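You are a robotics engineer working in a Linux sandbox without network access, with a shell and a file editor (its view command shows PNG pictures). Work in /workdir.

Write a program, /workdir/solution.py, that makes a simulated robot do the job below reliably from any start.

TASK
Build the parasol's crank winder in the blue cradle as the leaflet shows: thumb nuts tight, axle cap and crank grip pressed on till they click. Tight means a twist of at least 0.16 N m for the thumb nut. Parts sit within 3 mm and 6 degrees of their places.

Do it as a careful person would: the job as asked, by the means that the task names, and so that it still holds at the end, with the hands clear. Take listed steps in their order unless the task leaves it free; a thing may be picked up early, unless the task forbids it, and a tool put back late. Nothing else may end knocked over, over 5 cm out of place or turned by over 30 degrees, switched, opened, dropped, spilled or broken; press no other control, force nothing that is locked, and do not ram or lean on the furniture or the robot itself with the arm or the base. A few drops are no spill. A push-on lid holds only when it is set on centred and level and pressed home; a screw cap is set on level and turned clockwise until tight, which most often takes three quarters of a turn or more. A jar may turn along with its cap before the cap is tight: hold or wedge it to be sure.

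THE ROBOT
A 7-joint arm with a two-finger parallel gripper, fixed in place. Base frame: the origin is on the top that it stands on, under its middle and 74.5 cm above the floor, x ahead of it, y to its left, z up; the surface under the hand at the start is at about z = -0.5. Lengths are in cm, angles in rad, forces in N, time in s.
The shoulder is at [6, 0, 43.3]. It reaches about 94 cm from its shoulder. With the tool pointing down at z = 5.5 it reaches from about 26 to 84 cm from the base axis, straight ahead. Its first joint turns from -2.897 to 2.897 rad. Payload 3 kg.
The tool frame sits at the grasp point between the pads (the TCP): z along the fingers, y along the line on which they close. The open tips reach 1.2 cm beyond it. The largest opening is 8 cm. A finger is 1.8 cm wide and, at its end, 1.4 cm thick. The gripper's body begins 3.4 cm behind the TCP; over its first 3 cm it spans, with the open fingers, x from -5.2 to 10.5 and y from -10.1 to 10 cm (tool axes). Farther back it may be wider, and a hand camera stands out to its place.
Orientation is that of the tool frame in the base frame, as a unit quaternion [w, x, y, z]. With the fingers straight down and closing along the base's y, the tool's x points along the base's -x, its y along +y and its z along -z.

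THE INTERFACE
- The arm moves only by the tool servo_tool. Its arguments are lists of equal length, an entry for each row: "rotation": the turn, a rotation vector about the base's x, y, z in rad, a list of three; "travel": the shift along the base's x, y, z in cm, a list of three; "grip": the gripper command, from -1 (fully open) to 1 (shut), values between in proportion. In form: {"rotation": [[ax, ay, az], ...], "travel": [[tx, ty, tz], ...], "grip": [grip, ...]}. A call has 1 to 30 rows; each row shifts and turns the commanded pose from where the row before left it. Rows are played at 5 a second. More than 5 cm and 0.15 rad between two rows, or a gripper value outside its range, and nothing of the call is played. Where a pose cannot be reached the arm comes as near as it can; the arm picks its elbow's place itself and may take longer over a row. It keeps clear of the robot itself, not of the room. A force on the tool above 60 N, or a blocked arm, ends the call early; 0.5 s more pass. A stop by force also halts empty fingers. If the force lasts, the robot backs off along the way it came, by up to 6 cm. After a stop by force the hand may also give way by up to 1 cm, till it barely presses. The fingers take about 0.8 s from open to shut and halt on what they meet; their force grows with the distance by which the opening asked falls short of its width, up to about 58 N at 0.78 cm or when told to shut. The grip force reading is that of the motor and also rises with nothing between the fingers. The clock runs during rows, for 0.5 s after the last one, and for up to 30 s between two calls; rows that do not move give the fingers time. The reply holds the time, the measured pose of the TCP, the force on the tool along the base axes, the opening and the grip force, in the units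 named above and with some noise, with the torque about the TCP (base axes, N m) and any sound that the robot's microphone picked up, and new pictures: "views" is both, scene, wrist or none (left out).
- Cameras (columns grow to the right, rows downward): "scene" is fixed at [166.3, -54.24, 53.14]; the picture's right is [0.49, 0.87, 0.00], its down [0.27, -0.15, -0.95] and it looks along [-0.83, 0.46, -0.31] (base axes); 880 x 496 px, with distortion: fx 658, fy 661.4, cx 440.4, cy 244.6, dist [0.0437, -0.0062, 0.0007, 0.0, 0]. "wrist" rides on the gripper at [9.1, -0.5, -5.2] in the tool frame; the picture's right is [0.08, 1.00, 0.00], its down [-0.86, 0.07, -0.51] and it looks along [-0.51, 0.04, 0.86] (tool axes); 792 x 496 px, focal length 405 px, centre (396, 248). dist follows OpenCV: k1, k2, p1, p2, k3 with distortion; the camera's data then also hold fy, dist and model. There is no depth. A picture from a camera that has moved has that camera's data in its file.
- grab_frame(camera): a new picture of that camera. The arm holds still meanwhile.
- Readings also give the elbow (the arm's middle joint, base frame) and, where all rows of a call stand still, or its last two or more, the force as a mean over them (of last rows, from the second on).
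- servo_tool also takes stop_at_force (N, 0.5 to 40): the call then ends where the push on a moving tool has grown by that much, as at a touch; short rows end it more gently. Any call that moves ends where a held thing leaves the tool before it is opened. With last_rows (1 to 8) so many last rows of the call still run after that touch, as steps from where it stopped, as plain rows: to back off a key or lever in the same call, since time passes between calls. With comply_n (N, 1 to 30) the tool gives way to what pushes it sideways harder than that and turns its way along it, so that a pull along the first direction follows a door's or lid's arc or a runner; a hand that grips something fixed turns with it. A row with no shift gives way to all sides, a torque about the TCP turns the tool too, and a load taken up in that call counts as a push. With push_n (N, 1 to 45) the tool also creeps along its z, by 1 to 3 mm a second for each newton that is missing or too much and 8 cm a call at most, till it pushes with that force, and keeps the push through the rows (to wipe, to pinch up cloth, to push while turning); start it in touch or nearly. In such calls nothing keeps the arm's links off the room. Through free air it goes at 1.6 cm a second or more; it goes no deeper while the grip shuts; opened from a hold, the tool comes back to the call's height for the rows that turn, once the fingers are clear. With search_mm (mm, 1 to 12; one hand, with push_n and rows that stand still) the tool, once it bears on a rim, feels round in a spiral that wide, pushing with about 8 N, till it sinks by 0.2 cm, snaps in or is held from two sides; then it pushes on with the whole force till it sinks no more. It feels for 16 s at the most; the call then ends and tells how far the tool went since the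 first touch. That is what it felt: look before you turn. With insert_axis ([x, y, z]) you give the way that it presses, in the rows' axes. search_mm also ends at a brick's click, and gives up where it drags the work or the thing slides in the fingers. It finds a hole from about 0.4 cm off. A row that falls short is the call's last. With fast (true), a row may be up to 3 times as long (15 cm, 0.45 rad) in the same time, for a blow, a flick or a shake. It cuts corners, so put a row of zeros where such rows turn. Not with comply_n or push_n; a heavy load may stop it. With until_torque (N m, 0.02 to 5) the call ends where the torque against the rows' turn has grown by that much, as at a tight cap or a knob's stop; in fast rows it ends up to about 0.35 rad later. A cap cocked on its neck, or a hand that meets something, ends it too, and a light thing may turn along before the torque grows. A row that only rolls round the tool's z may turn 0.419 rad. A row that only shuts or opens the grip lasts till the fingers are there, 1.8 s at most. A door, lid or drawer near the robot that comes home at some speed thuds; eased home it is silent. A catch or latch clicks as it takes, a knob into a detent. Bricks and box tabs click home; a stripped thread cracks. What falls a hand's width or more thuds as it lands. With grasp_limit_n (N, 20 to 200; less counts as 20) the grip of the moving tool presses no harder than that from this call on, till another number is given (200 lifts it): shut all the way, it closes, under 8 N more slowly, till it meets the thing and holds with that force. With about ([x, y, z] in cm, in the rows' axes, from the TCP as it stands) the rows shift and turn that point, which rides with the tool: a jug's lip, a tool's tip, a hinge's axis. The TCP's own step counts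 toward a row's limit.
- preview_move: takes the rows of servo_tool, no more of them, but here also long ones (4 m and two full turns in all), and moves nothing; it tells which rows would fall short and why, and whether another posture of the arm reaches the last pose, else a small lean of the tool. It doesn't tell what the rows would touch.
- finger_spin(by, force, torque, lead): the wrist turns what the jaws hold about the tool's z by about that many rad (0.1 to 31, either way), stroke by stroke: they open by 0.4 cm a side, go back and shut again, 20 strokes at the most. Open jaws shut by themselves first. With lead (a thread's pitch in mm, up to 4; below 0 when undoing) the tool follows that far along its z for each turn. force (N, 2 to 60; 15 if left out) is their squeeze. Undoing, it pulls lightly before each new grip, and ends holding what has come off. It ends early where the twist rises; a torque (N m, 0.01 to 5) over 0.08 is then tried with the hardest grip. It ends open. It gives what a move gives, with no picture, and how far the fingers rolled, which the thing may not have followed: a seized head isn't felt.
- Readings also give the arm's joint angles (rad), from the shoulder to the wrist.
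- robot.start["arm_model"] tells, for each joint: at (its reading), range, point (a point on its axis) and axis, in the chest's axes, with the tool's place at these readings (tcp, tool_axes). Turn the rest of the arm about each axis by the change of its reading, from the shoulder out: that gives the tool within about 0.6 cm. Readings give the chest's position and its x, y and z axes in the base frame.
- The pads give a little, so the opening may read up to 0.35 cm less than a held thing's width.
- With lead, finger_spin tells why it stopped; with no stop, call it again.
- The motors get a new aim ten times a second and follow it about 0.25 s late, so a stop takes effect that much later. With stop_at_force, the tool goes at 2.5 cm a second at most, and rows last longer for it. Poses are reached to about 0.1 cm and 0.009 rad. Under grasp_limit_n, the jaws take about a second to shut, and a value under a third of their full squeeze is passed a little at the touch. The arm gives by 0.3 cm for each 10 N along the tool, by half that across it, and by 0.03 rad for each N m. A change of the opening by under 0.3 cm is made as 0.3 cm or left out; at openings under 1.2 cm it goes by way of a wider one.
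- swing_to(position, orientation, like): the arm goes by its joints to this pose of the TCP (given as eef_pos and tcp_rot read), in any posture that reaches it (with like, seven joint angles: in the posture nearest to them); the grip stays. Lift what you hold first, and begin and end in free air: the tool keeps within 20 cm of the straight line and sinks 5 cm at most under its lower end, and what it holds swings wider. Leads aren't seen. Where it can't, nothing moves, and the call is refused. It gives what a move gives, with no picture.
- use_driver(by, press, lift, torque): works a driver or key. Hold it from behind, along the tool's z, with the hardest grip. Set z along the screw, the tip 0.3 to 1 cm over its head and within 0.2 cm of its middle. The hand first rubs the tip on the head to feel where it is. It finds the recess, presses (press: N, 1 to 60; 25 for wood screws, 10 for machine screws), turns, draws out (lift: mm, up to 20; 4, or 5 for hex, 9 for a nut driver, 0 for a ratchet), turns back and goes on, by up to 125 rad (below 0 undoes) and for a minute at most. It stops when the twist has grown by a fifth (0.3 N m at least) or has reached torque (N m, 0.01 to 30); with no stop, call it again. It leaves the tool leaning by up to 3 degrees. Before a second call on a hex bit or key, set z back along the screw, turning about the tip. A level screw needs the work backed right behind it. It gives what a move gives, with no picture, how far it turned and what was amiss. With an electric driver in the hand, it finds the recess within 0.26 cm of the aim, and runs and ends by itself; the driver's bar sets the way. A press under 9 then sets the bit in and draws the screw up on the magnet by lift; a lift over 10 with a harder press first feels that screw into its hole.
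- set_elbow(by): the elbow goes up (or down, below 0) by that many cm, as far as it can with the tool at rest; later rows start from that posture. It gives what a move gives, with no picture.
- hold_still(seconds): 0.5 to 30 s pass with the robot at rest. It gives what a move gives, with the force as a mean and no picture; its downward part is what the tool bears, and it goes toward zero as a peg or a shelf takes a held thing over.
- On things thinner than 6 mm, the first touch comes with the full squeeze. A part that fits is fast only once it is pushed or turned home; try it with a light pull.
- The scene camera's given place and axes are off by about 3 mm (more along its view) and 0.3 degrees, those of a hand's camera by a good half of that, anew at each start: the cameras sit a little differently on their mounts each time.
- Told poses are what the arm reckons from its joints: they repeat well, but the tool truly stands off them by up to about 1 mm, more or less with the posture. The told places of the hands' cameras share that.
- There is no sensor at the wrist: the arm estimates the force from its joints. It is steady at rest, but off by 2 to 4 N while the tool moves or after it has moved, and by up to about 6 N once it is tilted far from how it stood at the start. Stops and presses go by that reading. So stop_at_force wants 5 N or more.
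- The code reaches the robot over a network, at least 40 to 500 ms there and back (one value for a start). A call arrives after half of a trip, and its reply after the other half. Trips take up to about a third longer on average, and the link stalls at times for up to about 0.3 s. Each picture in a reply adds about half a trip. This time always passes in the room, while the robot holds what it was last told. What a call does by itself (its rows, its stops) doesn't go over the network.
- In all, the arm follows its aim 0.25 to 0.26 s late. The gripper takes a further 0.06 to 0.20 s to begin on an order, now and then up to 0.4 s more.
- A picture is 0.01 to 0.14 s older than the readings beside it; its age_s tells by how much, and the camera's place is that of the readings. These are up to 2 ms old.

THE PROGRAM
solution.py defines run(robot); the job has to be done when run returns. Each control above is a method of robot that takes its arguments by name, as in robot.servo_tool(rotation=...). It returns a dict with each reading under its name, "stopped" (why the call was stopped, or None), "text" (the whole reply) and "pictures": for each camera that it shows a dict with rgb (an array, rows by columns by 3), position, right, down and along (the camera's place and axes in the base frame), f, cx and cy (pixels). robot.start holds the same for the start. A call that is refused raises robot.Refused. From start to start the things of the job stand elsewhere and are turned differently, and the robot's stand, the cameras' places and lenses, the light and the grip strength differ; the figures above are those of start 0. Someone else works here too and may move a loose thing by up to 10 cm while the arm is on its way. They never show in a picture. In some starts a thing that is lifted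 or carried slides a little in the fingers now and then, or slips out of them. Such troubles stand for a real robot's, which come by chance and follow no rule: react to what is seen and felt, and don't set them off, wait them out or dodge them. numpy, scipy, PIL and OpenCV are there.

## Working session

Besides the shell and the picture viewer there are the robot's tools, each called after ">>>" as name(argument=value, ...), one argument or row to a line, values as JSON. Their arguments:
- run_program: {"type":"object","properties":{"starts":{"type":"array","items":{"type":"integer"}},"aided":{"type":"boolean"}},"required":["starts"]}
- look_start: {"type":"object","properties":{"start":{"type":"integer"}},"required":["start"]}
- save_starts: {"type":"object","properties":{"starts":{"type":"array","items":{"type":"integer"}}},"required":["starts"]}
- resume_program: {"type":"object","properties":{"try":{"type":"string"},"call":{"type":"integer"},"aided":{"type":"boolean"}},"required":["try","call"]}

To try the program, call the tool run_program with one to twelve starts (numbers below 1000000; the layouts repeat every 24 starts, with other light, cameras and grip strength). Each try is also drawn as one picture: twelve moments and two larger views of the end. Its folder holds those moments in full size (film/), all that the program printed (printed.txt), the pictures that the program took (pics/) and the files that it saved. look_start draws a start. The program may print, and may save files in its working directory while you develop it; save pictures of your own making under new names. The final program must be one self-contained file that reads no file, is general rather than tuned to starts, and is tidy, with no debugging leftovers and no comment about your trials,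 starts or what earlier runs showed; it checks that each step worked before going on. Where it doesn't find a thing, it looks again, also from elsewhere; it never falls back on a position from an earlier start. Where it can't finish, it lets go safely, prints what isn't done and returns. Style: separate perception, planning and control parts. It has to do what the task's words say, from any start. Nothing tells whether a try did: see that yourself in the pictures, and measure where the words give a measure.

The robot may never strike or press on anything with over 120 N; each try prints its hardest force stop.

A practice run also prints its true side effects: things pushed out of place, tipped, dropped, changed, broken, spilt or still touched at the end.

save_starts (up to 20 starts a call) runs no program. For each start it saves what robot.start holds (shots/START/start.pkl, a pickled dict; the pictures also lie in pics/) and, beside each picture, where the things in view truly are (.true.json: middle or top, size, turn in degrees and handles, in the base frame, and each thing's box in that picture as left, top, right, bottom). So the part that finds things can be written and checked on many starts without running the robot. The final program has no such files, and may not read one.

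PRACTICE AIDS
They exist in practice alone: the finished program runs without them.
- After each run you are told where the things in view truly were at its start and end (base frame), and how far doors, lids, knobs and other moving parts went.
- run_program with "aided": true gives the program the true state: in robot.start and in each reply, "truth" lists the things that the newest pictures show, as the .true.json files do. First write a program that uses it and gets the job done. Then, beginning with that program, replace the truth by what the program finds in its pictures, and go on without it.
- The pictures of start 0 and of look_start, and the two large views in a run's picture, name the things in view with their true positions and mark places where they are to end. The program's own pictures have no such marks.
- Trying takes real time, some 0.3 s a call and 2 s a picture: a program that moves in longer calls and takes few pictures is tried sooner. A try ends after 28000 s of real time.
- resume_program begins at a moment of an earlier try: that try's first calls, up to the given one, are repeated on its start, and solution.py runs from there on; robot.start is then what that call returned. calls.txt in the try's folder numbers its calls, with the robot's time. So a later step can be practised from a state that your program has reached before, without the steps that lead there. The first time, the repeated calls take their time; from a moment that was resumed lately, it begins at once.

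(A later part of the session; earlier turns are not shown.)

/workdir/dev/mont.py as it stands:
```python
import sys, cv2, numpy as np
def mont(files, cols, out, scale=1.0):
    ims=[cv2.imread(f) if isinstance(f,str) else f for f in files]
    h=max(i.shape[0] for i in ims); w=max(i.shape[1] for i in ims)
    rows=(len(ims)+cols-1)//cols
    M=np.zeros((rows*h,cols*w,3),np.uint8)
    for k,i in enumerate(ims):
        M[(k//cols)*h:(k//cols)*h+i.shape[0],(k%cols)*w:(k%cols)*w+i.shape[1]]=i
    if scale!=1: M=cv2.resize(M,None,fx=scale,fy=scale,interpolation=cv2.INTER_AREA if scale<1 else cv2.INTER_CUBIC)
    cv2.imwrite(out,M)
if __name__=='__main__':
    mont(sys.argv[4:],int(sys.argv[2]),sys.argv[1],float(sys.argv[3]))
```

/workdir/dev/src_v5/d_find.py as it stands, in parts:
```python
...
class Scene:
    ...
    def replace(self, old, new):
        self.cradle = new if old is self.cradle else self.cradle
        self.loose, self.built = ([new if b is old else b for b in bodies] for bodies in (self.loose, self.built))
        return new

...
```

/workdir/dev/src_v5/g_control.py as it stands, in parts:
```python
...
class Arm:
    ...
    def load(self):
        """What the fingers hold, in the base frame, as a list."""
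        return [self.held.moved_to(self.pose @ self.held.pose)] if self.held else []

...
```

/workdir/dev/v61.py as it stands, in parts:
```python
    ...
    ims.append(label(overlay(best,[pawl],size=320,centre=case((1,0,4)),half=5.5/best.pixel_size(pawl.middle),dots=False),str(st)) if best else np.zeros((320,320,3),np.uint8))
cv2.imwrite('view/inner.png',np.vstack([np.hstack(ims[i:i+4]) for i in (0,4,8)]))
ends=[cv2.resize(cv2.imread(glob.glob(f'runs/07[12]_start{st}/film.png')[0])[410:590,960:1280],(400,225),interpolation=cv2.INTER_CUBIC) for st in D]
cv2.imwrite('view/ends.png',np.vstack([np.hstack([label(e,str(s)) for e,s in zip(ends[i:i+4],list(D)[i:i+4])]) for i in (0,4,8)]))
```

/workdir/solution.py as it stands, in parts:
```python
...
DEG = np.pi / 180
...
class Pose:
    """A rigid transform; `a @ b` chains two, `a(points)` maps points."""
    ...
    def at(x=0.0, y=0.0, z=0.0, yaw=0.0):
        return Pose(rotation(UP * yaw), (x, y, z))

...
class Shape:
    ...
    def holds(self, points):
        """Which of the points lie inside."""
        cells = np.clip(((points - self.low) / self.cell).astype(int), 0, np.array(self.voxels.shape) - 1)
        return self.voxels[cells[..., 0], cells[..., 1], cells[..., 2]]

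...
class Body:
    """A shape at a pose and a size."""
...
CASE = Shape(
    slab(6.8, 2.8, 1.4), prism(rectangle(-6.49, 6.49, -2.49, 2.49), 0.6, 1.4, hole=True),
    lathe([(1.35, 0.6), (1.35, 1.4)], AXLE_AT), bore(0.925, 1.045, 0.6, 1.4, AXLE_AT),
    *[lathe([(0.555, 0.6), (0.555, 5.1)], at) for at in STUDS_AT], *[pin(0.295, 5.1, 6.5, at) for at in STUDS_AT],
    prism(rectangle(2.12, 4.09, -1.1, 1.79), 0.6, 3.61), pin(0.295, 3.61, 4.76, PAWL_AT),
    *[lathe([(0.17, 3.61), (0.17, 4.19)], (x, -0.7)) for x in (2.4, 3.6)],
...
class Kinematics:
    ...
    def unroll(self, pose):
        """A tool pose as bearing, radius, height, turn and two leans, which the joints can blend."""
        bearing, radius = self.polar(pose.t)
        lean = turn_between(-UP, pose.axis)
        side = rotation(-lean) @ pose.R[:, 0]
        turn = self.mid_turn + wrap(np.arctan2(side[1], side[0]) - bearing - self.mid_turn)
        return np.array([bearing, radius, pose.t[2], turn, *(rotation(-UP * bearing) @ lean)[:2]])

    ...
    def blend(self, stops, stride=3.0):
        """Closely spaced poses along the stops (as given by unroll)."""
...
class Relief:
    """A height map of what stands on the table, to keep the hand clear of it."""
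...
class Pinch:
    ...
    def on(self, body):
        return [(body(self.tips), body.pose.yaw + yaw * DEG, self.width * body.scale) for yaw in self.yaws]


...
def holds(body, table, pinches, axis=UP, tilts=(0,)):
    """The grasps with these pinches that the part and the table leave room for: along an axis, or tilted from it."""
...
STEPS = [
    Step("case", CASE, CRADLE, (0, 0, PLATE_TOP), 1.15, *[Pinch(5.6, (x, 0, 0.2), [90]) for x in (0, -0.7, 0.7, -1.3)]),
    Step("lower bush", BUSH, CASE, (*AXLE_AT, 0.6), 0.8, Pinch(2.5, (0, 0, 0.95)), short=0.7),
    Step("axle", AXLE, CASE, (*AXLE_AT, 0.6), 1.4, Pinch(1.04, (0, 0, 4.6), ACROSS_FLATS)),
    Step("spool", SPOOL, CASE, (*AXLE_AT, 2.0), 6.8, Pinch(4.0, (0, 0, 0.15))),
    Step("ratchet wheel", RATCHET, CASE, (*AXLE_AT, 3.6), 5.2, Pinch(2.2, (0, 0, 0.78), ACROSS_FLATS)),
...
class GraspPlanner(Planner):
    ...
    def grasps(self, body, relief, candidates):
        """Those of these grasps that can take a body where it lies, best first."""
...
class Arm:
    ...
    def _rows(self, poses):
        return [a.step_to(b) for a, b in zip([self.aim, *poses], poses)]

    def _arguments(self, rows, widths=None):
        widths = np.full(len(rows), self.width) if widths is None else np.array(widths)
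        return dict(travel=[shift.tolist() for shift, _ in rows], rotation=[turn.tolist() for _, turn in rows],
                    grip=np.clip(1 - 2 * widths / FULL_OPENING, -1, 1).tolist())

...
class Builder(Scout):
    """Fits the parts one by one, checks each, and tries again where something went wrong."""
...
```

>>> run_program(
  starts=[12015,12016,12018,12021,12022,12023],
)

```text
start 12015: the program ran to its end; ended at 1274 s after 836 calls; force stops 0; side effects: none; picture: runs/078_start12015/film.png
truly, at the start (base frame, cm): green winder case middle [2.4, 34.3, 2.8], turned -152.0 degrees; brass bush middle [47.1, 8.5, 0.3], turned 3.0 degrees; hex axle middle [53.8, 20.6, 4.1], turned -72.0 degrees; cord spool middle [40.6, 0.4, 0.4], turned -151.0 degrees; ratchet wheel middle [58.4, 14.1, 0.2], turned -13.0 degrees; red pawl middle [28.8, -1.1, 0.1], turned 158.0 degrees; green hood middle [59.8, 35.1, 2.0], turned 10.0 degrees; brass bush middle [27.7, 9.9, 0.3], turned 26.0 degrees; crank arm middle [65.7, 9.7, 1.0], turned -15.0 degrees; thumb nut middle [72.1, 45.2, 0.2], turned -92.0 degrees; thumb nut middle [54.6, 9.8, 0.2], turned 105.0 degrees; red axle cap middle [23.1, 29.6, 0.3], turned 127.0 degrees; crank grip middle [43.3, 32.3, 0.7], turned 108.0 degrees; wooden axle block middle [53.8, 20.6, 0.9], turned 5.0 degrees
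truly, at the end (base frame, cm): green winder case middle [38.0, 18.3, 3.6], turned 7.0 degrees; green hood middle [37.9, 18.2, 4.3], turned 7.0 degrees; brass bush middle [37.4, 18.1, 6.6], turned 81.0 degrees; crank arm middle [39.9, 18.5, 8.6], turned 9.0 degrees; thumb nut middle [43.6, 19.0, 6.4], turned -84.0 degrees; thumb nut middle [32.5, 17.6, 6.4], turned -178.0 degrees; red axle cap middle [37.4, 18.1, 9.1], turned 124.0 degrees; crank grip middle [42.6, 18.9, 9.9], turned -28.0 degrees; wooden axle block middle [53.7, 20.6, 0.9], turned 5.0 degrees; leaflet middle [36.6, 47.0, 12.6], turned 12.0 degrees
case: the fingers can't get at it
case: the fingers can't get at it
case: the fingers can't get at it
case: the fingers can't get at it
first thumb nut: it is tight, at 0.39 N m
second thumb nut: it is tight, at 0.29 N m
axle cap: it has clicked
crank grip: it has clicked
The winder is built.

start 12016: the program ran to its end; ended at 1067 s after 696 calls; force stops 0; side effects: none; picture: runs/078_start12016/film.png
truly, at the start (base frame, cm): green winder case middle [24.4, 32.0, 2.8], turned 1.0 degrees; brass bush middle [26.4, 18.5, 0.5], turned 23.0 degrees; hex axle middle [53.3, 46.6, 4.0], turned -108.0 degrees; cord spool middle [38.3, 38.6, 0.5], turned 40.0 degrees; ratchet wheel middle [28.1, 25.4, 0.4], turned 156.0 degrees; red pawl middle [55.7, 21.7, 0.3], turned -137.0 degrees; green hood middle [75.1, 39.6, 2.1], turned -96.0 degrees; brass bush middle [40.9, 15.1, 0.5], turned 178.0 degrees; crank arm middle [59.4, 30.2, 1.1], turned -9.0 degrees; thumb nut middle [38.1, 20.4, 0.4], turned 78.0 degrees; thumb nut middle [6.4, 46.6, 0.4], turned -48.0 degrees; red axle cap middle [33.2, 45.7, 0.5], turned -76.0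 degrees; crank grip middle [69.1, 49.1, 0.8], turned -59.0 degrees
truly, at the end (base frame, cm): green winder case middle [45.3, 32.4, 3.6], turned 15.0 degrees; brass bush middle [44.7, 32.2, 6.3], turned 121.0 degrees; green hood middle [45.2, 32.3, 4.1], turned 15.0 degrees; crank arm middle [46.8, 32.9, 8.2], turned 17.0 degrees; thumb nut middle [40.3, 31.1, 6.2], turned -105.0 degrees; thumb nut middle [50.3, 33.7, 6.2], turned 52.0 degrees; red axle cap middle [44.7, 32.2, 8.7], turned -60.0 degrees; crank grip middle [49.3, 33.6, 9.4], turned -38.0 degrees; wooden axle block middle [53.3, 46.6, 1.0], turned 20.0 degrees; leaflet middle [36.1, 60.8, 12.3], turned 19.0 degrees
first thumb nut: it is tight, at 0.25 N m
second thumb nut: it is tight, at 0.24 N m
axle cap: it has clicked
crank grip: it has clicked
The winder is built.

start 12018: the program ran to its end; ended at 1345 s after 795 calls; force stops 0; side effects: none; picture: runs/078_start12018/film.png
truly, at the start (base frame, cm): green winder case middle [52.9, -12.8, 3.1], turned -169.0 degrees; brass bush middle [27.6, 19.2, 0.3], turned -61.0 degrees; hex axle middle [71.7, 12.5, 4.4], turned 41.0 degrees; ratchet wheel middle [23.9, 39.6, 0.3], turned -23.0 degrees; red pawl middle [17.5, 27.2, 0.2], turned -155.0 degrees; green hood middle [31.3, 25.9, 2.2], turned -177.0 degrees; brass bush middle [84.3, 10.9, 0.3], turned 80.0 degrees; crank arm middle [69.2, 4.9, 1.1], turned 37.0 degrees; thumb nut middle [36.6, 6.8, 0.3], turned 64.0 degrees; thumb nut middle [54.8, 5.2, 0.3], turned -84.0 degrees; red axle cap middle [26.6, 8.5, 0.4], turned -106.0 degrees; crank grip middle [62.7, 4.3, 0.7], turned -121.0 degrees
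truly, at the end (base frame, cm): green winder case middle [51.9, 15.0, 3.9], turned -10.0 degrees; green hood middle [51.9, 14.9, 4.6], turned -10.0 degrees; brass bush middle [51.3, 15.1, 7.1], turned 139.0 degrees; crank arm middle [53.8, 14.6, 9.3], turned -10.0 degrees; thumb nut middle [57.8, 13.9, 6.9], turned 6.0 degrees; thumb nut middle [45.9, 16.1, 6.9], turned -137.0 degrees; red axle cap middle [51.2, 15.1, 9.8], turned -164.0 degrees; crank grip middle [56.8, 14.1, 10.6], turned -47.0 degrees; leaflet middle [57.8, 41.0, 13.1], turned -12.0 degrees; wooden axle block middle [71.7, 12.5, 1.0], turned -1.0 degrees
lower bush: the fingers did not get a proper hold
lower bush: it is not where it was seen
first thumb nut: it is tight, at 0.26 N m
second thumb nut: it is tight, at 0.42 N m
axle cap: it has clicked
crank grip: it has clicked
The winder is built.

start 12021: the program ran to its end; ended at 1224 s after 765 calls; force stops 0; side effects: none; picture: runs/078_start12021/film.png
truly, at the start (base frame, cm): green winder case middle [49.4, -14.2, 3.2], turned 125.0 degrees; brass bush middle [24.5, -20.8, 0.6], turned -135.0 degrees; hex axle middle [60.2, -27.2, 4.5], turned 156.0 degrees; cord spool middle [39.2, -9.0, 0.7], turned 2.0 degrees; ratchet wheel middle [45.6, -40.5, 0.6], turned 145.0 degrees; red pawl middle [52.2, -27.1, 0.5], turned 135.0 degrees; green hood middle [71.2, -41.2, 2.4], turned -86.0 degrees; brass bush middle [39.1, -14.6, 0.6], turned -107.0 degrees; crank arm middle [54.7, -64.3, 1.3], turned 153.0 degrees; thumb nut middle [20.7, -24.5, 0.6], turned 81.0 degrees; thumb nut middle [35.4, -4.0, 0.6], turned 133.0 degrees; red axle cap middle [32.1, -19.0, 0.7], turned 152.0 degrees; crank grip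 middle [30.1, -35.6, 1.0], turned -108.0 degrees; leaflet middle [66.7, -6.7, 12.9], turned -56.0 degrees; wooden axle block middle [60.2, -27.2, 1.2], turned -46.0 degrees
truly, at the end (base frame, cm): green winder case middle [43.2, -27.7, 4.1], turned -57.0 degrees; brass bush middle [42.8, -27.1, 7.1], turned 164.0 degrees; green hood middle [43.1, -27.6, 4.7], turned -57.0 degrees; crank arm middle [44.2, -29.2, 9.2], turned -57.0 degrees; thumb nut middle [46.3, -32.5, 6.9], turned -179.0 degrees; thumb nut middle [40.1, -22.8, 6.9], turned -124.0 degrees; red axle cap middle [42.7, -27.0, 9.7], turned 104.0 degrees; crank grip middle [45.8, -31.6, 10.5], turned -112.0 degrees; wooden axle block middle [60.2, -27.2, 1.2], turned -46.0 degrees; leaflet middle [66.7, -6.7, 12.9], turned -56.0 degrees
case: it slipped out of the fingers
case: it slipped out of the fingers
first thumb nut: it is tight, at 0.34 N m
second thumb nut: it is tight, at 0.23 N m
axle cap: it has clicked
crank grip: it has clicked
The winder is built.

start 12022: the program ran to its end; ended at 1175 s after 827 calls; force stops 0; side effects: none; picture: runs/078_start12022/film.png
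truly, at the start (base frame, cm): green winder case middle [71.6, -48.4, 2.3], turned -133.0 degrees; brass bush middle [43.3, -23.0, -0.1], turned -130.0 degrees; hex axle middle [73.0, -23.1, 3.6], turned -9.0 degrees; cord spool middle [53.8, 1.9, 0.0], turned 88.0 degrees; ratchet wheel middle [38.1, 1.4, -0.2], turned 123.0 degrees; red pawl middle [40.4, -32.4, -0.3], turned -49.0 degrees; green hood middle [48.0, -7.2, 1.6], turned -144.0 degrees; brass bush middle [22.3, -15.8, -0.1], turned 84.0 degrees; crank arm middle [44.2, -40.7, 0.5], turned -5.0 degrees; thumb nut middle [29.0, 9.4, -0.2], turned -70.0 degrees; thumb nut middle [35.1, -17.7, -0.2], turned 124.0 degrees; red axle cap middle [50.1, -26.8, -0.1], turned 63.0 degrees; crank grip middle [51.9, -33.9, 0.2], turned 59.0 degrees
truly, at the end (base frame, cm): green winder case middle [54.9, -18.6, 3.1], turned -37.0 degrees; green hood middle [54.8, -18.5, 3.7], turned -37.0 degrees; brass bush middle [54.4, -18.2, 6.0], turned -37.0 degrees; crank arm middle [56.3, -19.7, 8.0], turned -37.0 degrees; thumb nut middle [50.5, -15.3, 5.8], turned 14.0 degrees; thumb nut middle [59.2, -21.9, 5.8], turned -159.0 degrees; red axle cap middle [54.4, -18.2, 8.5], turned 23.0 degrees; crank grip middle [58.5, -21.3, 9.2], turned -120.0 degrees; leaflet middle [71.2, 7.0, 13.3], turned -36.0 degrees; wooden axle block middle [73.0, -23.1, 0.4], turned 10.0 degrees
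axle: it slipped out of the fingers
first thumb nut: it is tight, at 0.26 N m
second thumb nut: it is tight, at 0.28 N m
upper bush: something has moved
upper bush: it slipped out of the fingers
crank arm: it slipped out of the fingers
axle cap: it has clicked
crank grip: it has clicked
The winder is built.

start 12023: the program ran to its end; ended at 1086 s after 668 calls; force stops 0; side effects: none; picture: runs/078_start12023/film.png
truly, at the start (base frame, cm): green winder case middle [84.5, 22.6, 2.5], turned -50.0 degrees; brass bush middle [33.5, 8.0, 0.0], turned -136.0 degrees; hex axle middle [64.1, 21.1, 3.8], turned 36.0 degrees; cord spool middle [42.0, -12.4, 0.1], turned 39.0 degrees; ratchet wheel middle [32.5, -5.3, -0.1], turned 0.0 degrees; red pawl middle [42.7, -0.6, -0.2], turned 69.0 degrees; green hood middle [32.5, 14.8, 1.7], turned 178.0 degrees; brass bush middle [48.6, 17.4, 0.0], turned -26.0 degrees; crank arm middle [56.7, -10.6, 0.7], turned -15.0 degrees; thumb nut middle [20.4, 30.0, -0.1], turned 124.0 degrees; thumb nut middle [51.6, -2.7, -0.1], turned 123.0 degrees; red axle cap middle [44.0, 22.4, 0.0], turned -173.0 degrees; crank grip middle [46.0, -7.2, 0.4], turned 95.0 degrees; wooden axle block middle [64.1, 21.1, 0.6], turned 6.0 degrees
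truly, at the end (base frame, cm): green winder case middle [48.8, 9.1, 3.3], turned -5.0 degrees; brass bush middle [48.1, 9.2, 6.3], turned -140.0 degrees; green hood middle [48.7, 9.2, 3.9], turned -5.0 degrees; crank arm middle [50.6, 8.9, 8.3], turned -5.0 degrees; thumb nut middle [43.2, 9.6, 6.1], turned 114.0 degrees; thumb nut middle [54.3, 8.6, 6.1], turned 63.0 degrees; red axle cap middle [48.1, 9.2, 8.8], turned -151.0 degrees; crank grip middle [53.4, 8.7, 9.5], turned -72.0 degrees; leaflet middle [49.4, 36.5, 13.0], turned -3.0 degrees; wooden axle block middle [64.1, 21.1, 0.6], turned 6.0 degrees
first thumb nut: it is tight, at 0.50 N m
second thumb nut: it is tight, at 0.28 N m
axle cap: it has clicked
crank grip: it has clicked
The winder is built.
```

```bash
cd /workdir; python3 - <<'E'
import re
s=open('dev/v61.py').read()
new='''D={12001:"47.7 13.7 4.2 -150;47.8 13.7 4.8 -150;48.4 14.0 7.3 0;46.0 12.6 9.5 -151;52.9 16.8 7.2 0;42.5 10.7 7.2 0;48.4 13.9 10.1 0;43.4 11.2 10.9 0",
12002:"18.1 -47.1 3.4 -99;18.1 -47.0 4.0 -99;18.2 -46.4 6.4 0;17.8 -48.9 8.4 -98;19.0 -41.5 6.2 0;17.3 -52.7 6.2 0;18.2 -46.4 8.9 0;17.4 -51.7 9.7 0",
12005:"48.6 -18.0 3.8 -48;48.4 -18.0 4.4 -48;48.0 -17.5 7.0 0;49.9 -19.5 9.1 -46;44.5 -13.6 6.8 0;52.6 -22.5 6.8 0;48.1 -17.6 9.7 0;52.0 -21.7 10.5 0",
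12009:"56.7 13.2 3.1 -12;56.6 13.3 3.7 -12;56.0 13.4 6.0 0;58.3 12.8 7.9 -15;51.3 14.3 5.8 0;62.0 12.0 5.8 0;56.0 13.4 8.4 0;61.0 12.1 9.2 0",
12011:"48.3 -30.1 3.4 -48;48.2 -30.0 4.0 -48;47.9 -29.6 6.1 0;49.5 -31.4 8.0 -47;44.9 -26.2 6.0 0;51.8 -33.9 6.0 0;47.9 -29.7 8.5 0;51.2 -33.3 9.2 0",
12012:"49.7 -19.9 3.4 -42;49.6 -19.9 4.1 -42;49.1 -19.5 6.6 0;51.2 -21.2 8.8 -42;45.2 -15.8 6.4 0;54.2 -24.0 6.4 0;49.1 -19.4 9.4 0;53.4 -23.2 10.2 0",
12015:"38.0 18.3 3.6 7;37.9 18.2 4.3 7;37.4 18.1 6.6 0;39.9 18.5 8.6 9;32.5 17.6 6.4 0;43.6 19.0 6.4 0;37.4 18.1 9.1 0;42.6 18.9 9.9 0",
12016:"45.3 32.4 3.6 15;45.2 32.3 4.1 15;44.7 32.2 6.3 0;46.8 32.9 8.2 17;40.3 31.1 6.2 0;50.3 33.7 6.2 0;44.7 32.2 8.7 0;49.3 33.6 9.4 0",
12018:"51.9 15.0 3.9 -10;51.9 14.9 4.6 -10;51.3 15.1 7.1 0;53.8 14.6 9.3 -10;45.9 16.1 6.9 0;57.8 13.9 6.9 0;51.2 15.1 9.8 0;56.8 14.1 10.6 0",
12021:"43.2 -27.7 4.1 -57;43.1 -27.6 4.7 -57;42.8 -27.1 7.1 0;44.2 -29.2 9.2 -57;40.1 -22.8 6.9 0;46.3 -32.5 6.9 0;42.7 -27.0 9.7 0;45.8 -31.6 10.5 0",
12022:"54.9 -18.6 3.1 -37;54.8 -18.5 3.7 -37;54.4 -18.2 6.0 0;56.3 -19.7 8.0 -37;50.5 -15.3 5.8 0;59.2 -21.9 5.8 0;54.4 -18.2 8.5 0;58.5 -21.3 9.2 0",
12023:"48.8 9.1 3.3 -5;48.7 9.2 3.9 -5;48.1 9.2 6.3 0;50.6 8.9 8.3 -5;43.2 9.6 6.1 0;54.3 8.6 6.1 0;48.1 9.2 8.8 0;53.4 8.7 9.5 0"}
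'''
s=re.sub(r'D=\{9611.*?"\}\n',lambda m:new,s,flags=re.S).replace('07[12]','07[78]')
s=s.replace('view/inner.png','view/inner6.png').replace('view/ends.png','view/ends6.png')
open('dev/v66.py','w').write(s)
E
python3 dev/v66.py; OMP_NUM_THREADS=1 OPENBLAS_NUM_THREADS=1 timeout 450 python3 dev/v62.py 077 078
```

```text
12001 mm off: [1.1, 1.6, 2.2, 0.9, 0.1, 2.2, 1.7] deg 0.0 -1.0
12002 mm off: [1.0, 1.1, 1.2, 0.4, 0.9, 1.2, 1.5] deg 0.0 1.0
12005 mm off: [2.1, 1.7, 2.0, 1.1, 0.6, 1.3, 2.3] deg 0.0 2.0
12009 mm off: [1.4, 1.6, 1.2, 0.9, 0.7, 1.7, 2.2] deg 0.0 -3.0
12011 mm off: [1.5, 1.0, 1.8, 0.8, 0.6, 1.1, 1.4] deg 0.0 1.0
12012 mm off: [1.1, 1.2, 1.3, 0.6, 0.6, 2.2, 1.2] deg 0.0 0.0
12015 mm off: [1.7, 1.4, 1.8, 0.6, 0.5, 1.7, 1.1] deg 0.0 2.0
12016 mm off: [1.5, 0.9, 1.3, 0.4, 0.4, 1.4, 2.0] deg 0.0 2.0
12018 mm off: [1.1, 0.5, 1.0, 1.0, 0.6, 1.3, 1.8] deg 0.0 0.0
12021 mm off: [1.4, 1.1, 1.0, 1.1, 1.0, 2.5, 2.0] deg 0.0 0.0
12022 mm off: [1.4, 0.7, 1.0, 0.7, 0.5, 1.8, 1.2] deg 0.0 0.0
12023 mm off: [1.4, 1.2, 1.0, 0.2, 0.8, 1.6, 2.0] deg 0.0 0.0
start  case xy | hood xy | cap xy | grip xyz norm | crank norm droop swing | support
12001 0.3 0.6 -0.8 0.9 -0.7 1.8 0.7 0.1 -1.8 1.9 1.8 3.5 -1.5 0.7 0.6
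12002 0.7 -0.1 -1.2 -1.0 -1.0 -1.1 0.5 -0.5 -1.9 2.1 1.9 4.1 1.0 0.6 0.6
12005 0.4 -0.1 -1.3 -1.0 -0.7 -1.0 1.2 0.5 -1.5 1.9 1.4 5.3 2.8 0.6 0.5
12009 0.4 0.5 -0.9 0.6 -1.4 0.5 0.3 -1.1 -0.9 1.4 1.1 3.2 -2.0 0.6 0.6
12011 0.5 0.2 -0.9 -0.4 -0.7 -0.4 0.7 0.0 -1.7 1.8 1.2 3.1 1.3 0.6 0.7
12012 -0.1 -0.4 -0.9 -0.7 -1.3 -0.7 0.3 0.3 -1.6 1.6 1.4 3.6 1.1 0.6 0.6
12015 0.6 0.1 -1.2 -1.1 -1.3 -0.7 0.5 0.7 -1.9 2.1 1.3 4.7 1.9 0.6 0.7
12016 -0.4 0.4 -0.6 -1.0 -1.5 -0.5 -0.0 1.5 -1.5 2.1 1.6 3.9 2.5 0.7 0.6
12018 -0.7 0.3 1.5 -1.1 0.0 -1.1 2.1 -0.6 -1.3 2.6 1.8 3.0 0.5 0.4 0.4
12021 0.5 0.2 -1.2 -0.8 -1.7 -0.8 0.2 0.1 -1.6 1.6 1.4 3.6 0.8 0.6 0.6
12022 0.4 0.2 -0.3 -0.3 -0.6 -0.2 0.8 -0.1 -1.9 2.0 1.8 3.6 0.5 0.7 0.6
12023 -0.2 -0.0 -0.9 0.4 -1.2 0.2 0.4 0.0 -1.7 1.8 1.0 4.4 0.6 0.7 0.6
mean [ 0.2  0.2 -0.7 -0.5 -1.  -0.3  0.6  0.1 -1.6  1.9  1.5  3.8  0.8  0.6  0.6]
sd [0.4 0.3 0.7 0.7 0.5 0.8 0.5 0.6 0.3 0.3 0.3 0.6 1.3 0.1 0.1]
grip x,z ~ hood x [0.55 1.03] [ 0.09 -1.53]
```

```bash
cd /workdir && cat > dev/v67.py <<'E'
exec(open('/workdir/dev/lib.py').read())
import glob
d=sys.argv[1]; lo,hi=float(sys.argv[2]),float(sys.argv[3])
calls=[l.split() for l in open(d+'/calls.txt')]
grabs=[c for c in calls if c[3]=='grab_frame']
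fs=sorted(glob.glob(d+'/pics/*.json'),key=lambda f:int(f.split('/')[-1].split('_')[0]))
prev=0
for c,f in zip(grabs,fs[len(fs)-len(grabs):]):
    if lo<float(c[1])<hi:
        p=json.load(open(f)); e,a=np.array(p['position']),np.array(p['along'])
        print(c[0],c[1],f.split('/')[-1][:3],e.round(0),'at',(e-a*(e[2]-2)/a[2]).round(0)[:2],''.join(k[3][0] if k[3]!='set_elbow' else 'e' for k in calls[prev:int(c[0])-1]))
    prev=int(c[0])
E
python3 dev/v67.py runs/078_start12015 85 330
```

```text
66 88.4 079 [  2. -37.  27.] at [ 17. -36.] psses
71 121.1 087 [-9. 34. 21.] at [ 2. 34.] psse
76 131.1 093 [ 2. 46. 21.] at [ 2. 35.] psse
89 152.6 108 [ 8. 25. 21.] at [ 3. 35.] pppppppsepse
93 157.0 113 [12. 40. 21.] at [ 2. 35.] pse
100 176.7 121 [ 8. 25. 21.] at [ 3. 35.] psepse
104 182.1 126 [-7. 29. 21.] at [ 3. 34.] pse
111 199.6 134 [ 8. 25. 21.] at [ 3. 35.] psepse
115 204.8 139 [-7. 29. 21.] at [ 3. 34.] pse
122 221.5 147 [ 8. 25. 21.] at [ 3. 35.] psepse
127 231.4 153 [-6. 26. 21.] at [ 3. 34.] pses
132 240.7 159 [-6. 31.  8.] at [-2. 32.] ppps
147 270.8 176 [57. 25. 21.] at [68. 21.] ssspssssssssps
150 274.5 179 [65. 11. 21.] at [69. 22.] ps
155 283.0 185 [60. 26.  9.] at [63. 24.] ppps
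164 299.7 195 [47. 19. 10.] at [42. 19.] sssspsss
174 311.5 205 [49. 20. 22.] at [37. 19.] ssssspses
177 315.0 208 [40.  7. 22.] at [39. 19.] ps
180 317.7 212 [48.  1. 12.] at [48.  7.] ps
183 320.8 215 [40.  6. 12.] at [46.  8.] ps
188 326.1 220 [51.  1.  9.] at [49.  5.] ppps
```

View /workdir/view/inner6.png

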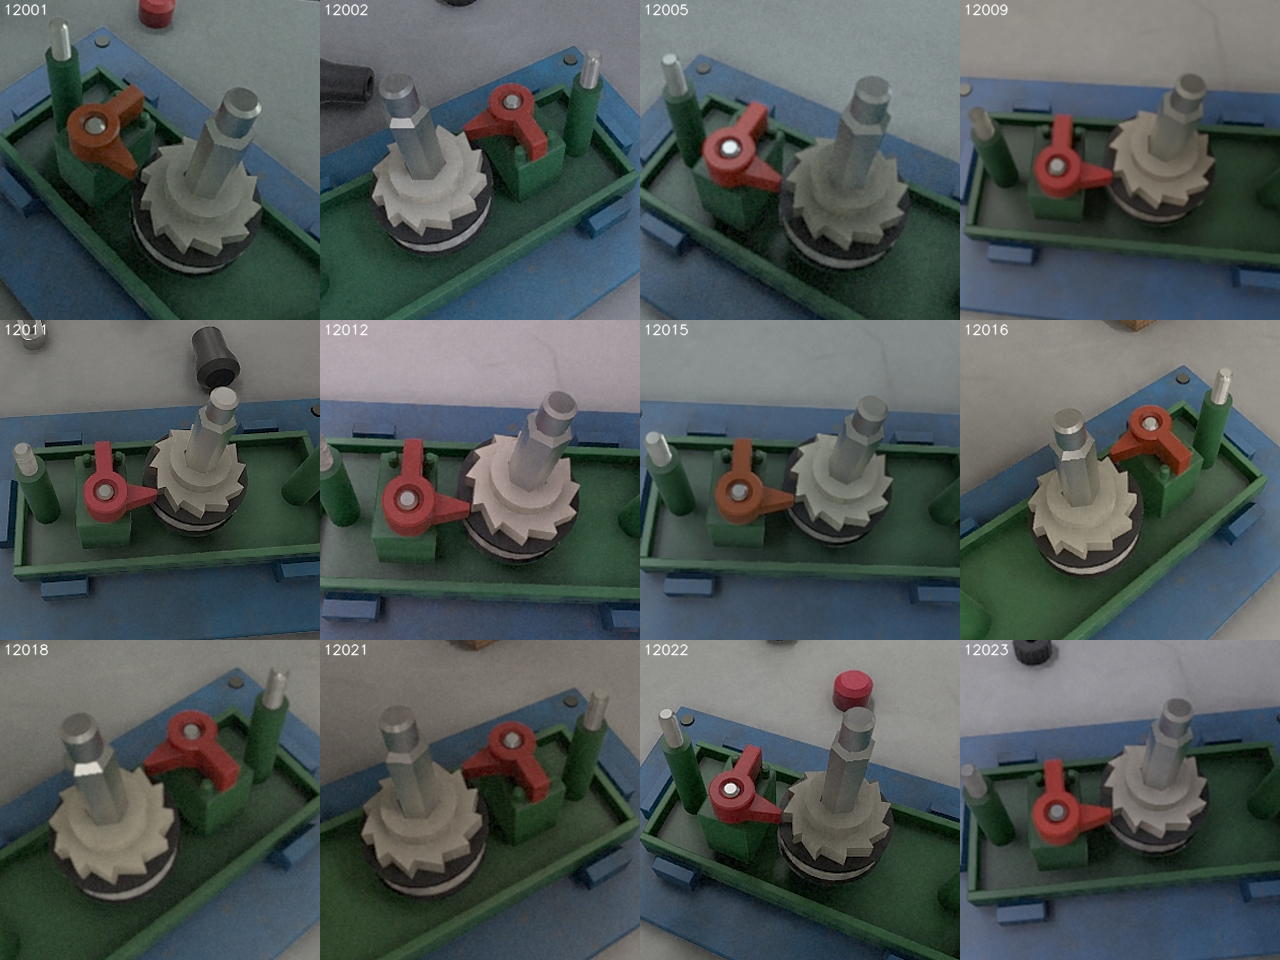

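View /workdir/view/ends6.png

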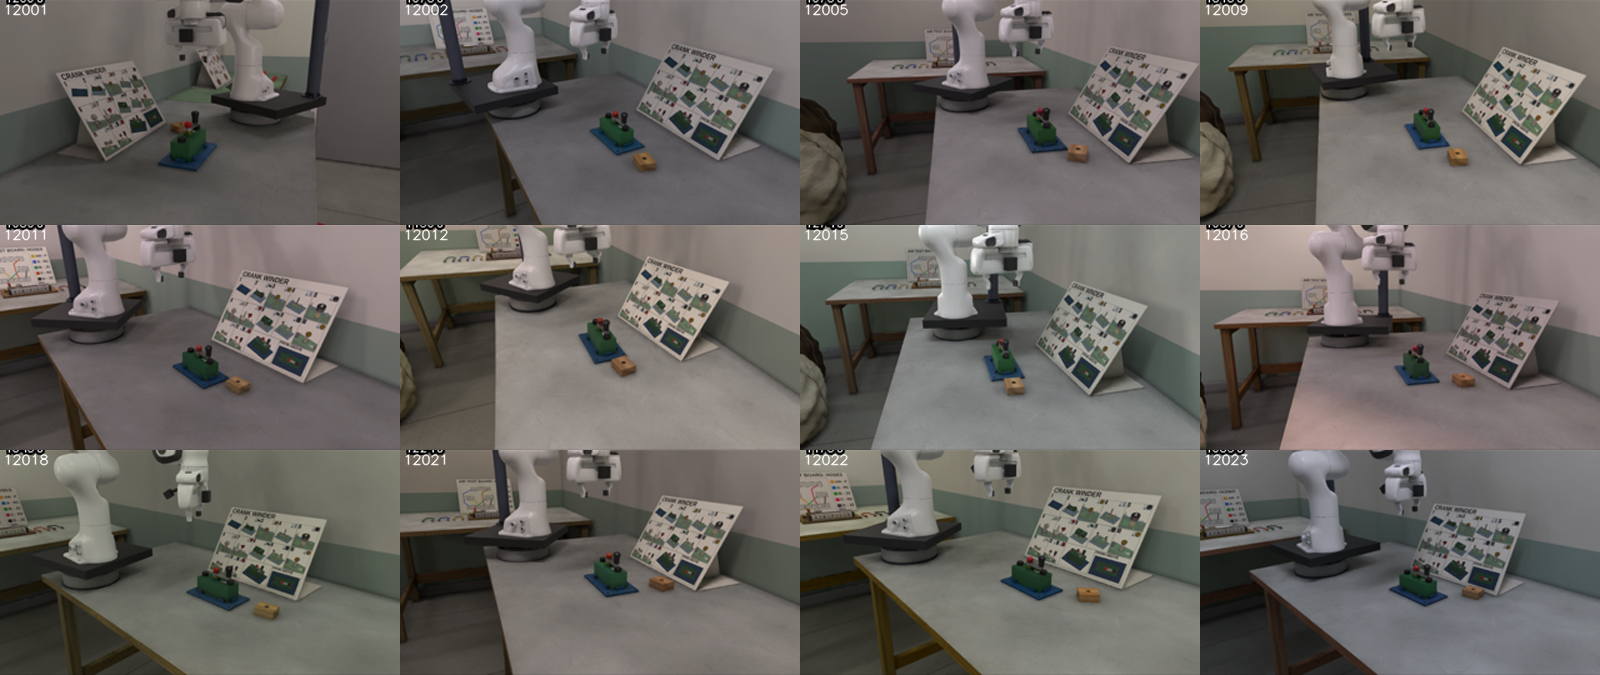

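```bash
cd /workdir && sed -n 1,211p src/f_grasp.py; ls -d runs/*start15 runs/*start9615 runs/*start2415 2>/dev/null; python3 dev/v67.py runs/071_start9615 95 175
```

```text
# ======================================================================================
# Planning: the leaflet's steps, and how to hold each part
# ======================================================================================

PAD_MIDDLE, PAD_HALF, PAD_ROUNDING = 0.33, 0.44, 0.44
FULL_OPENING = 8.0
ALL_ROUND, ACROSS_FLATS = range(0, 180, 15), range(0, 180, 60)
TILTS = np.arange(-49, 50, 7) * DEG
UPRIGHT = 14 * DEG


class Pinch:
    """Where the pads hold an upright part: the point between their tips, and the ways (degrees) they may close."""

    def __init__(self, width, tips, yaws=ALL_ROUND):
        self.width, self.tips, self.yaws = width, tips, yaws

    def on(self, body):
        return [(body(self.tips), body.pose.yaw + yaw * DEG, self.width * body.scale) for yaw in self.yaws]


def any_pinches(body, askew=0.2, cell=0.1):
    """All level pinches (tips, yaw, width) on a body however it lies, whose two contacts are at most so far askew."""
    points = body(body.shape.skin)
    along = body.pose.R[:, 0] if abs(body.pose.axis[2]) > 0.95 else body.pose.axis
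    for yaw in np.arctan2(along[1], along[0]) + np.array(ALL_ROUND) * DEG:
        frame = Pose.at(*body.middle[:2], body.lowest, yaw) @ Pose.at(y=-body.radius - 1)
        local = frame.inv(points)
        cells = tuple(np.maximum(np.round(local[:, 1:] / cell), 0).astype(int).T)
        sides = np.full((2, cells[0].max() + 10, cells[1].max() + 10), -99, np.float32)
        np.maximum.at(sides[0], cells, local[:, 0])
        np.maximum.at(sides[1], cells, -local[:, 0])
        front, back = (cv2.dilate(side, disc(1.0 / cell)) for side in sides)
        opposed = cv2.dilate(sum(cv2.dilate(side, disc(askew / 2 / cell)) for side in sides), disc(0.5 / cell))
        firm = (opposed > 0.3) & (opposed > front + back - 0.08)
        depth = ndimage.distance_transform_edt(firm) * (np.arange(firm.shape[1]) * cell >= 1.0)
        for _ in range(5):
            i, j = np.unravel_index(np.argmax(depth), depth.shape)
            if depth[i, j] > 0:
                tips = frame([(front[i, j] - back[i, j]) / 2, i * cell, j * cell - pad_depth(UP)])
                yield tips, yaw, front[i, j] + back[i, j]
                depth[max(i - 3, 0):i + 4, max(j - 3, 0):j + 4] = 0


def pad_depth(way):
    """How far a pad reaches from its middle in a direction given in the tool frame."""
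    return PAD_HALF * (abs(way[0]) + abs(way[2])) + PAD_ROUNDING


class Grasp:
    """A hold on a part: the tool's pose in the part's frame, the width between the pads, and their room."""

    def __init__(self, hold, width, room, cost):
        self.hold, self.width, self.cost = hold, width, cost
        self.opening = min(width + 2 * room, FULL_OPENING)


def holds(body, table, pinches, axis=UP, tilts=(0,)):
    """The grasps with these pinches that the part and the table leave room for: along an axis, or tilted from it."""
    lean, itself, weight = rotation(turn_between(UP, axis)), Relief(table, [body]), body(body.shape.bulk.mean(0))
    for (tips, yaw, width), flip, tilt in itertools.product(pinches, (0, np.pi), tilts):
        axes = lean @ rotation(heading(yaw) * tilt) @ pointing_down(yaw + flip + np.pi / 2)
        pads = Pose(axes, tips + UP * pad_depth(axes[2]))
        tool = pads @ Pose.at(z=-PAD_MIDDLE)
        if width <= FULL_OPENING - 0.6 and itself.clearance(tool(hand_points(width + 1.4))):
            yield Grasp(body.pose.inv @ tool, width, 0, 2 * tilt ** 2 + 0.4 * np.linalg.norm(pads.t - weight))


def hover_over(tool, body):
    """The tool drawn back until its tips are clear of what lies between them."""
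    points = tool.inv(body(body.shape.bulk))
    return tool @ Pose.at(z=min(points[np.abs(points[:, 0]) < 1.5, 2].min(initial=0) - 2.2, -2.5))


class Step:
    """One step of the leaflet: a part and its seat on an earlier one, its host.

    The part meets its guide `entry` above the seat; one that is screwed or pressed on comes to rest `short` of it.
    """

    def __init__(self, name, shape, host, seat, entry, *pinches, short=0.0):
        self.name, self.shape, self.host, self.seat = name, shape, host, np.array(seat)
        self.entry, self.pinches, self.short = entry, pinches, short
        self.slender = shape in (AXLE, GRIP)  # better taken lying than stood up on the table

    def ways_down(self):
        """Directions in the part that may point down as it is put aside, and how awkwardly each leaves it."""
        shape, downs, costs = self.shape, [], []
        corners = shape.edges[:, 0] - shape.bulk.mean(0)
        for rest in shape.rests:
            spins = shape.folds or 36
            too_wide = np.ptp(corners @ np.cross(rest.R[2], UP)) > FULL_OPENING - 1.5 and not self.slender
            cost = 8 * abs(angle_between(rest.axis, UP) - self.slender * np.pi / 2) + 8 * too_wide
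            for spin, lean in itertools.product(range(spins), np.array([0, 10, 20, 40, 60, 74]) * DEG):
                down = rotation(UP * 2 * np.pi * spin / spins) @ -rest.R[2]
                leaning = cone(down, lean, 16 if lean else 1)
                if lean:  # only to those sides from which it sinks back
                    farther = cone(down, lean + min(0.3 * lean, 8 * DEG), 16)
                    leaning = leaning[(corners @ farther.T).max(0) > (corners @ leaning.T).max(0)]
                downs.extend(leaning)
                costs.extend([cost + 10 * lean + 2 * min(lean, 20 * DEG)] * len(leaning))
        return np.array(downs), np.array(costs)

    def rightings(self, body, grasps):
        """For each grasp, best first: a cost, the grasp, and the best pose over the origin to leave the part in."""
        downs, awkwardness = self.ways_down()
        corners = body.shape.edges[:, 0] * body.scale
        depths, options = (corners[ConvexHull(corners).vertices] @ downs.T).max(0), []
        for grasp in grasps:
            hand = grasp.hold(hand_points(grasp.width + 1))
            fall = np.maximum((hand[ConvexHull(hand).vertices] @ downs.T).max(0) + 0.08 - depths, 0)
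            _, sideways, ahead = (downs @ grasp.hold.R).T
            costs = grasp.cost + awkwardness + 6 * fall + 6 * np.abs(sideways) + 1 - ahead
            costs[(ahead < np.cos(56 * DEG)) | (fall > 0.7)] = np.inf
            k = np.argmin(costs)
            axes = rotation(turn_between(downs[k], -UP))
            place = [*(-body.scale * axes @ body.shape.middle)[:2], depths[k] + fall[k]]
            options.append((costs[k], grasp, Pose(axes, place)))
        return sorted((option for option in options if option[0] < np.inf), key=lambda option: option[0])


STEPS = [
    Step("case", CASE, CRADLE, (0, 0, PLATE_TOP), 1.15, *[Pinch(5.6, (x, 0, 0.2), [90]) for x in (0, -0.7, 0.7, -1.3)]),
    Step("lower bush", BUSH, CASE, (*AXLE_AT, 0.6), 0.8, Pinch(2.5, (0, 0, 0.95)), short=0.7),
    Step("axle", AXLE, CASE, (*AXLE_AT, 0.6), 1.4, Pinch(1.04, (0, 0, 4.6), ACROSS_FLATS)),
    Step("spool", SPOOL, CASE, (*AXLE_AT, 2.0), 6.8, Pinch(4.0, (0, 0, 0.15))),
    Step("ratchet wheel", RATCHET, CASE, (*AXLE_AT, 3.6), 5.2, Pinch(2.2, (0, 0, 0.78), ACROSS_FLATS)),
    Step("pawl", PAWL, CASE, (*PAWL_AT, 3.61), 1.15, Pinch(2.75, (0, -0.615, 0.2), [90])),
    Step("hood", HOOD, CASE, (0, 0, 1.4), 7.4, Pinch(5.6, (0, 0, 2.5), [90])),
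    Step("first thumb nut", NUT, CASE, (*STUDS_AT[0], 5.4), 1.1, Pinch(2.2, (0, 0, 0.2)), short=0.6),
    Step("second thumb nut", NUT, CASE, (*STUDS_AT[1], 5.4), 1.1, Pinch(2.2, (0, 0, 0.2)), short=0.6),
    Step("upper bush", BUSH, HOOD, (*AXLE_AT, 4.1), 3.3, Pinch(2.5, (0, 0, 0.95)), short=0.7),
    Step("crank arm", CRANK, HOOD, (*AXLE_AT, 5.5), 1.9, Pinch(2.51, (0, 0, 0.15), [90])),
    Step("axle cap", CAP, HOOD, (*AXLE_AT, 6.5), 0.9, Pinch(2.0, (0, 0, 0.3)), short=0.3),
    Step("crank grip", GRIP, CRANK, (CRANK_THROW, 0, 1.0), 1.8, Pinch(2.38, (0, 0, 1.9)), short=0.3),
]


class GraspPlanner(Planner):
    """Chooses how to hold a part so that it can be both taken and put down."""

    def rate(self, poses, relief, opening):
        """A cost for how tight these tool poses are, in reach and in room; infinite where they can't be taken."""
        slack, clearance = self.assess(poses, relief, hand_points(opening))
        return 2 * (1 - slack.min()) ** 2 + 0.15 / clearance.min() if clearance.min() > 0 else np.inf

    def grasps(self, body, relief, candidates):
        """Those of these grasps that can take a body where it lies, best first."""
        found = []
        for grasp in candidates:
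            tool = body.pose @ grasp.hold
            for room in (0.7, 0.35):
                cost = self.rate([tool, hover_over(tool, body), tool.shifted(3 * UP)], relief, grasp.width + 2 * room)
                if cost < np.inf:
                    found.append(Grasp(grasp.hold, grasp.width, room, grasp.cost + cost + 0.2 / room))
                    break
        return sorted(found, key=lambda grasp: grasp.cost)

    def any_grasps(self, body, relief):
        """The grasps that can take a body however it lies, best first; askew ones only if there are no others."""
        candidates = (holds(body, relief.table, any_pinches(body, askew), tilts=TILTS) for askew in (0.2, 0.6))
        return next(filter(None, (self.grasps(body, relief, some) for some in candidates)), [])

    def fittings(self, step, body, seat, relief):
        """Grasps that take a part straight to its seat, each with the part's pose there, best first."""
        if body.tilt < UPRIGHT:
            pinches = [place for pinch in step.pinches for place in pinch.on(body)]
            grasps = self.grasps(body, relief, holds(body, relief.table, pinches, body.pose.axis))
        else:
            grasps = self.any_grasps(body, relief) if step.slender else []
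        turns, found = step.shape.folds or 24, []
        for grasp in grasps:
            slant = angle_between(grasp.hold.axis, -UP)
            for goal in [seat @ Pose.at(yaw=2 * np.pi * k / turns) for k in range(turns) if slant < 57 * DEG]:
                tool = goal @ grasp.hold
                drop = self.drop(step, tool, relief, grasp.width)
                way_down = [tool.shifted(UP * z) for z in (step.entry + 2, drop + min(step.short, 0.3) + 0.1)]
                cost = self.rate(way_down, relief, grasp.width + 0.8)
                found.append((grasp.cost + cost + drop + 4 * slant ** 2, grasp, goal))
        return [(grasp, goal) for cost, grasp, goal in sorted(found, key=lambda option: option[0]) if cost < np.inf]

    def drop(self, step, tool, relief, width):
        """How far above its seat a part that slides down the axle must be let go, for the hand to touch nothing."""
        if step.entry < 5:
            return 0.0
        heights = np.arange(0, 4, 0.1)
        clear = relief.clearance(tool(hand_points(width + 0.8)) + (heights[:, None, None] - 0.1) * UP) > 0
        return float(heights[np.argmax(clear)])

    def free_spots(self, body, ground, relief):
        """Roomy places in easy reach, best first, within the patch of table outlined by `ground`."""
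        outline = ConvexHull(ground[:, :2]).equations
        marks = [np.arange(low, high, 2.0) for low, high in zip(ground.min(0)[:2], ground.max(0)[:2])]
        spots = np.array([(x, y, relief.table) for x, y in itertools.product(*marks)])
        spots = spots[(spots[:, :2] @ outline[:, :2].T + outline[:, 2]).max(1) < -body.radius / 2]
        room = np.zeros(len(spots))
        for radius in np.arange(0, body.radius + 10, 2.0):
            circle = np.c_[ring(radius, 36), np.full(36, 0.5 + max(0, radius - body.radius - 3))]
            room += (room == radius) * 2 * (relief.clearance(spots[:, None] + circle) >= 2)
        radius = np.linalg.norm((spots - self.kinematics.shoulder)[:, :2], axis=1)
        handy = np.clip(radius, 56 if body.tilt > 0.2 else 38, 66)
        cost = np.linalg.norm(spots - body.middle, axis=1) / 10 + np.abs(radius - handy) - room
        forearm = np.c_[ring(20, 36), np.full(36, 20)]  # how far it may swing out over a spot
        cost[relief.clearance(spots[:, None] + forearm) < 2] += 8
        cost[room < body.radius / 2] = np.inf
        if body.tilt < 0.1:  # an upright part is moved only because its place is bad
            cost[np.linalg.norm((spots - body.middle)[:, :2], axis=1) < 5] += 10
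        while np.isfinite(cost.min(initial=np.inf)):
            yield spots[np.argmin(cost)]
            cost[np.linalg.norm(spots - spots[np.argmin(cost)], axis=1) < 7] = np.inf

runs/043_start15
runs/054_start2415
runs/071_start9615
69 100.4 083 [ 25. -42.  27.] at [ 20. -27.] pss
74 141.4 090 [ 8. 24. 21.] at [ 3. 36.] psse
77 144.9 093 [-6. 26. 21.] at [ 4. 34.] ps
82 152.1 099 [-6. 30.  9.] at [-2. 32.] ppps
91 172.2 110 [48. 19. 10.] at [43. 19.] sssspsss
```

```bash
cd /workdir; cat dev/build.py; grep -n "def resume\|def dump\|def restore\|STATE" -r dev/*.py | head; python3 - <<'E'
s=open('/workdir/dev/final_v5.py').read()
s+='''

def run(robot):
    b = Builder(robot); arm = b.arm; k = b.planner.kinematics
    print('joints', arm.joints.round(2), 'twisted', arm.twisted, 'cramped', arm.cramped)
    body = Body(CASE, Pose.at(2.4, 34.3, -0.3, -152 * DEG), 1.0); relief = Relief(-0.3, [])
    pinches = [p for pinch in STEPS[0].pinches[:1] for p in pinch.on(body)]
    for g in b.planner.grasps(body, relief, holds(body, -0.3, pinches)):
        poses = k.blend([k.unroll(arm.aim), k.unroll(body.pose @ g.hold)])
        rows = arm._rows(poses[::-1][::len(poses) // 30 + 1][::-1])
        print(robot.preview_move(**arm._arguments(rows))["text"][:700])
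'''
open('/workdir/solution.py','w').write(s)
E
```

```text
import glob,sys
parts=[open(f).read().rstrip('\n') for f in sorted(glob.glob('/workdir/src/*.py'))]
s='\n\n\n'.join(parts)+'\n'
for f in sys.argv[1:]:
    if '=' in f: s+='\n'+f+'\n'
    elif ':' in f: s+='\nBASE='+f.split(':')[1]+'\nSTATE='+open('/workdir/runs/%s/state_%s.txt'%tuple(f.split(':'))).read()+'\n'
    else: s+='\n\n'+open(f'/workdir/dev/{f}.py').read()
compile(s,'solution.py','exec')
open('/workdir/solution.py','w').write(s)
dev/build.py:6:    elif ':' in f: s+='\nBASE='+f.split(':')[1]+'\nSTATE='+open('/workdir/runs/%s/state_%s.txt'%tuple(f.split(':'))).read()+'\n'
dev/dbg.py:6:def dump(job):
dev/dbg.py:9:    n=len(REC.calls)-1+globals().get('BASE',0); open('state_%d.txt'%n,'w').write(repr(st)); return 'STATE %d'%n
dev/dbg.py:10:if 'STATE' in globals():
dev/dbg.py:11:    def _restore(job,st=STATE):
dev/dbg.py:17:    if STATE['built']: Builder.clear_cradle=lambda job:True
dev/job0.py:5:def dump(job):
dev/job0.py:8:    open('state_%d.txt'%(len(REC.calls)-1),'w').write(repr(st)); note('STATE',len(REC.calls)-1)
dev/job0.py:9:def restore(job,st):
dev/job0.py:92:    job=Job(robot); STATE=globals().get('STATE')
```

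>>> resume_program(
  try="078_start12015",
  call=75,
)

```text
start 12015: the program ran to its end; ended at 132 s after 2 calls; force stops 0; side effects: none; picture: runs/079_start12015/film.png
truly, at the start (base frame, cm): green winder case middle [2.4, 34.3, 2.8], turned -152.0 degrees; brass bush middle [47.1, 8.5, 0.3], turned 3.0 degrees; hex axle middle [53.8, 20.6, 4.1], turned -72.0 degrees; cord spool middle [40.6, 0.4, 0.4], turned -151.0 degrees; ratchet wheel middle [58.4, 14.1, 0.2], turned -13.0 degrees; red pawl middle [28.8, -1.1, 0.1], turned 158.0 degrees; green hood middle [59.8, 35.1, 2.0], turned 10.0 degrees; brass bush middle [27.7, 9.9, 0.3], turned 26.0 degrees; crank arm middle [65.7, 9.7, 1.0], turned -15.0 degrees; thumb nut middle [72.1, 45.2, 0.2], turned -92.0 degrees; thumb nut middle [54.6, 9.8, 0.2], turned 105.0 degrees; red axle cap middle [23.1, 29.6, 0.3], turned 127.0 degrees; crank grip middle [43.3, 32.3, 0.7], turned 108.0 degrees; wooden axle block middle [53.8, 20.6, 0.9], turned 5.0 degrees
truly, at the end (base frame, cm): green winder case middle [2.4, 34.3, 2.8], turned -152.0 degrees; brass bush middle [47.1, 8.5, 0.3], turned 3.0 degrees; hex axle middle [53.8, 20.6, 4.1], turned -72.0 degrees; cord spool middle [40.6, 0.4, 0.4], turned -151.0 degrees; ratchet wheel middle [58.4, 14.1, 0.2], turned -13.0 degrees; red pawl middle [28.8, -1.1, 0.1], turned 158.0 degrees; green hood middle [59.8, 35.1, 2.0], turned 10.0 degrees; brass bush middle [27.7, 9.9, 0.3], turned 26.0 degrees; crank arm middle [65.7, 9.7, 1.0], turned -15.0 degrees; thumb nut middle [72.1, 45.2, 0.2], turned -92.0 degrees; thumb nut middle [54.6, 9.8, 0.2], turned 105.0 degrees; red axle cap middle [23.1, 29.6, 0.3], turned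 127.0 degrees; crank grip middle [43.3, 32.3, 0.7], turned 108.0 degrees; leaflet middle [36.6, 47.0, 12.6], turned 12.0 degrees
joints [-0.83 -0.21  2.63  2.76  0.48  0.22 -3.39] twisted True cramped False
would fall short: row 7, 8, 9, 10, 11, 12, 13, 14, 15, 16, 17 (row 7: the arm would meet the robot's body; short by 0.7 cm and 0.192 rad; another posture of the arm reaches the last pose)
```

```bash
cd /workdir && cp solution.py dev/probe_12015.py && cp dev/final_v5.py solution.py && echo restored
```

```text
restored
```

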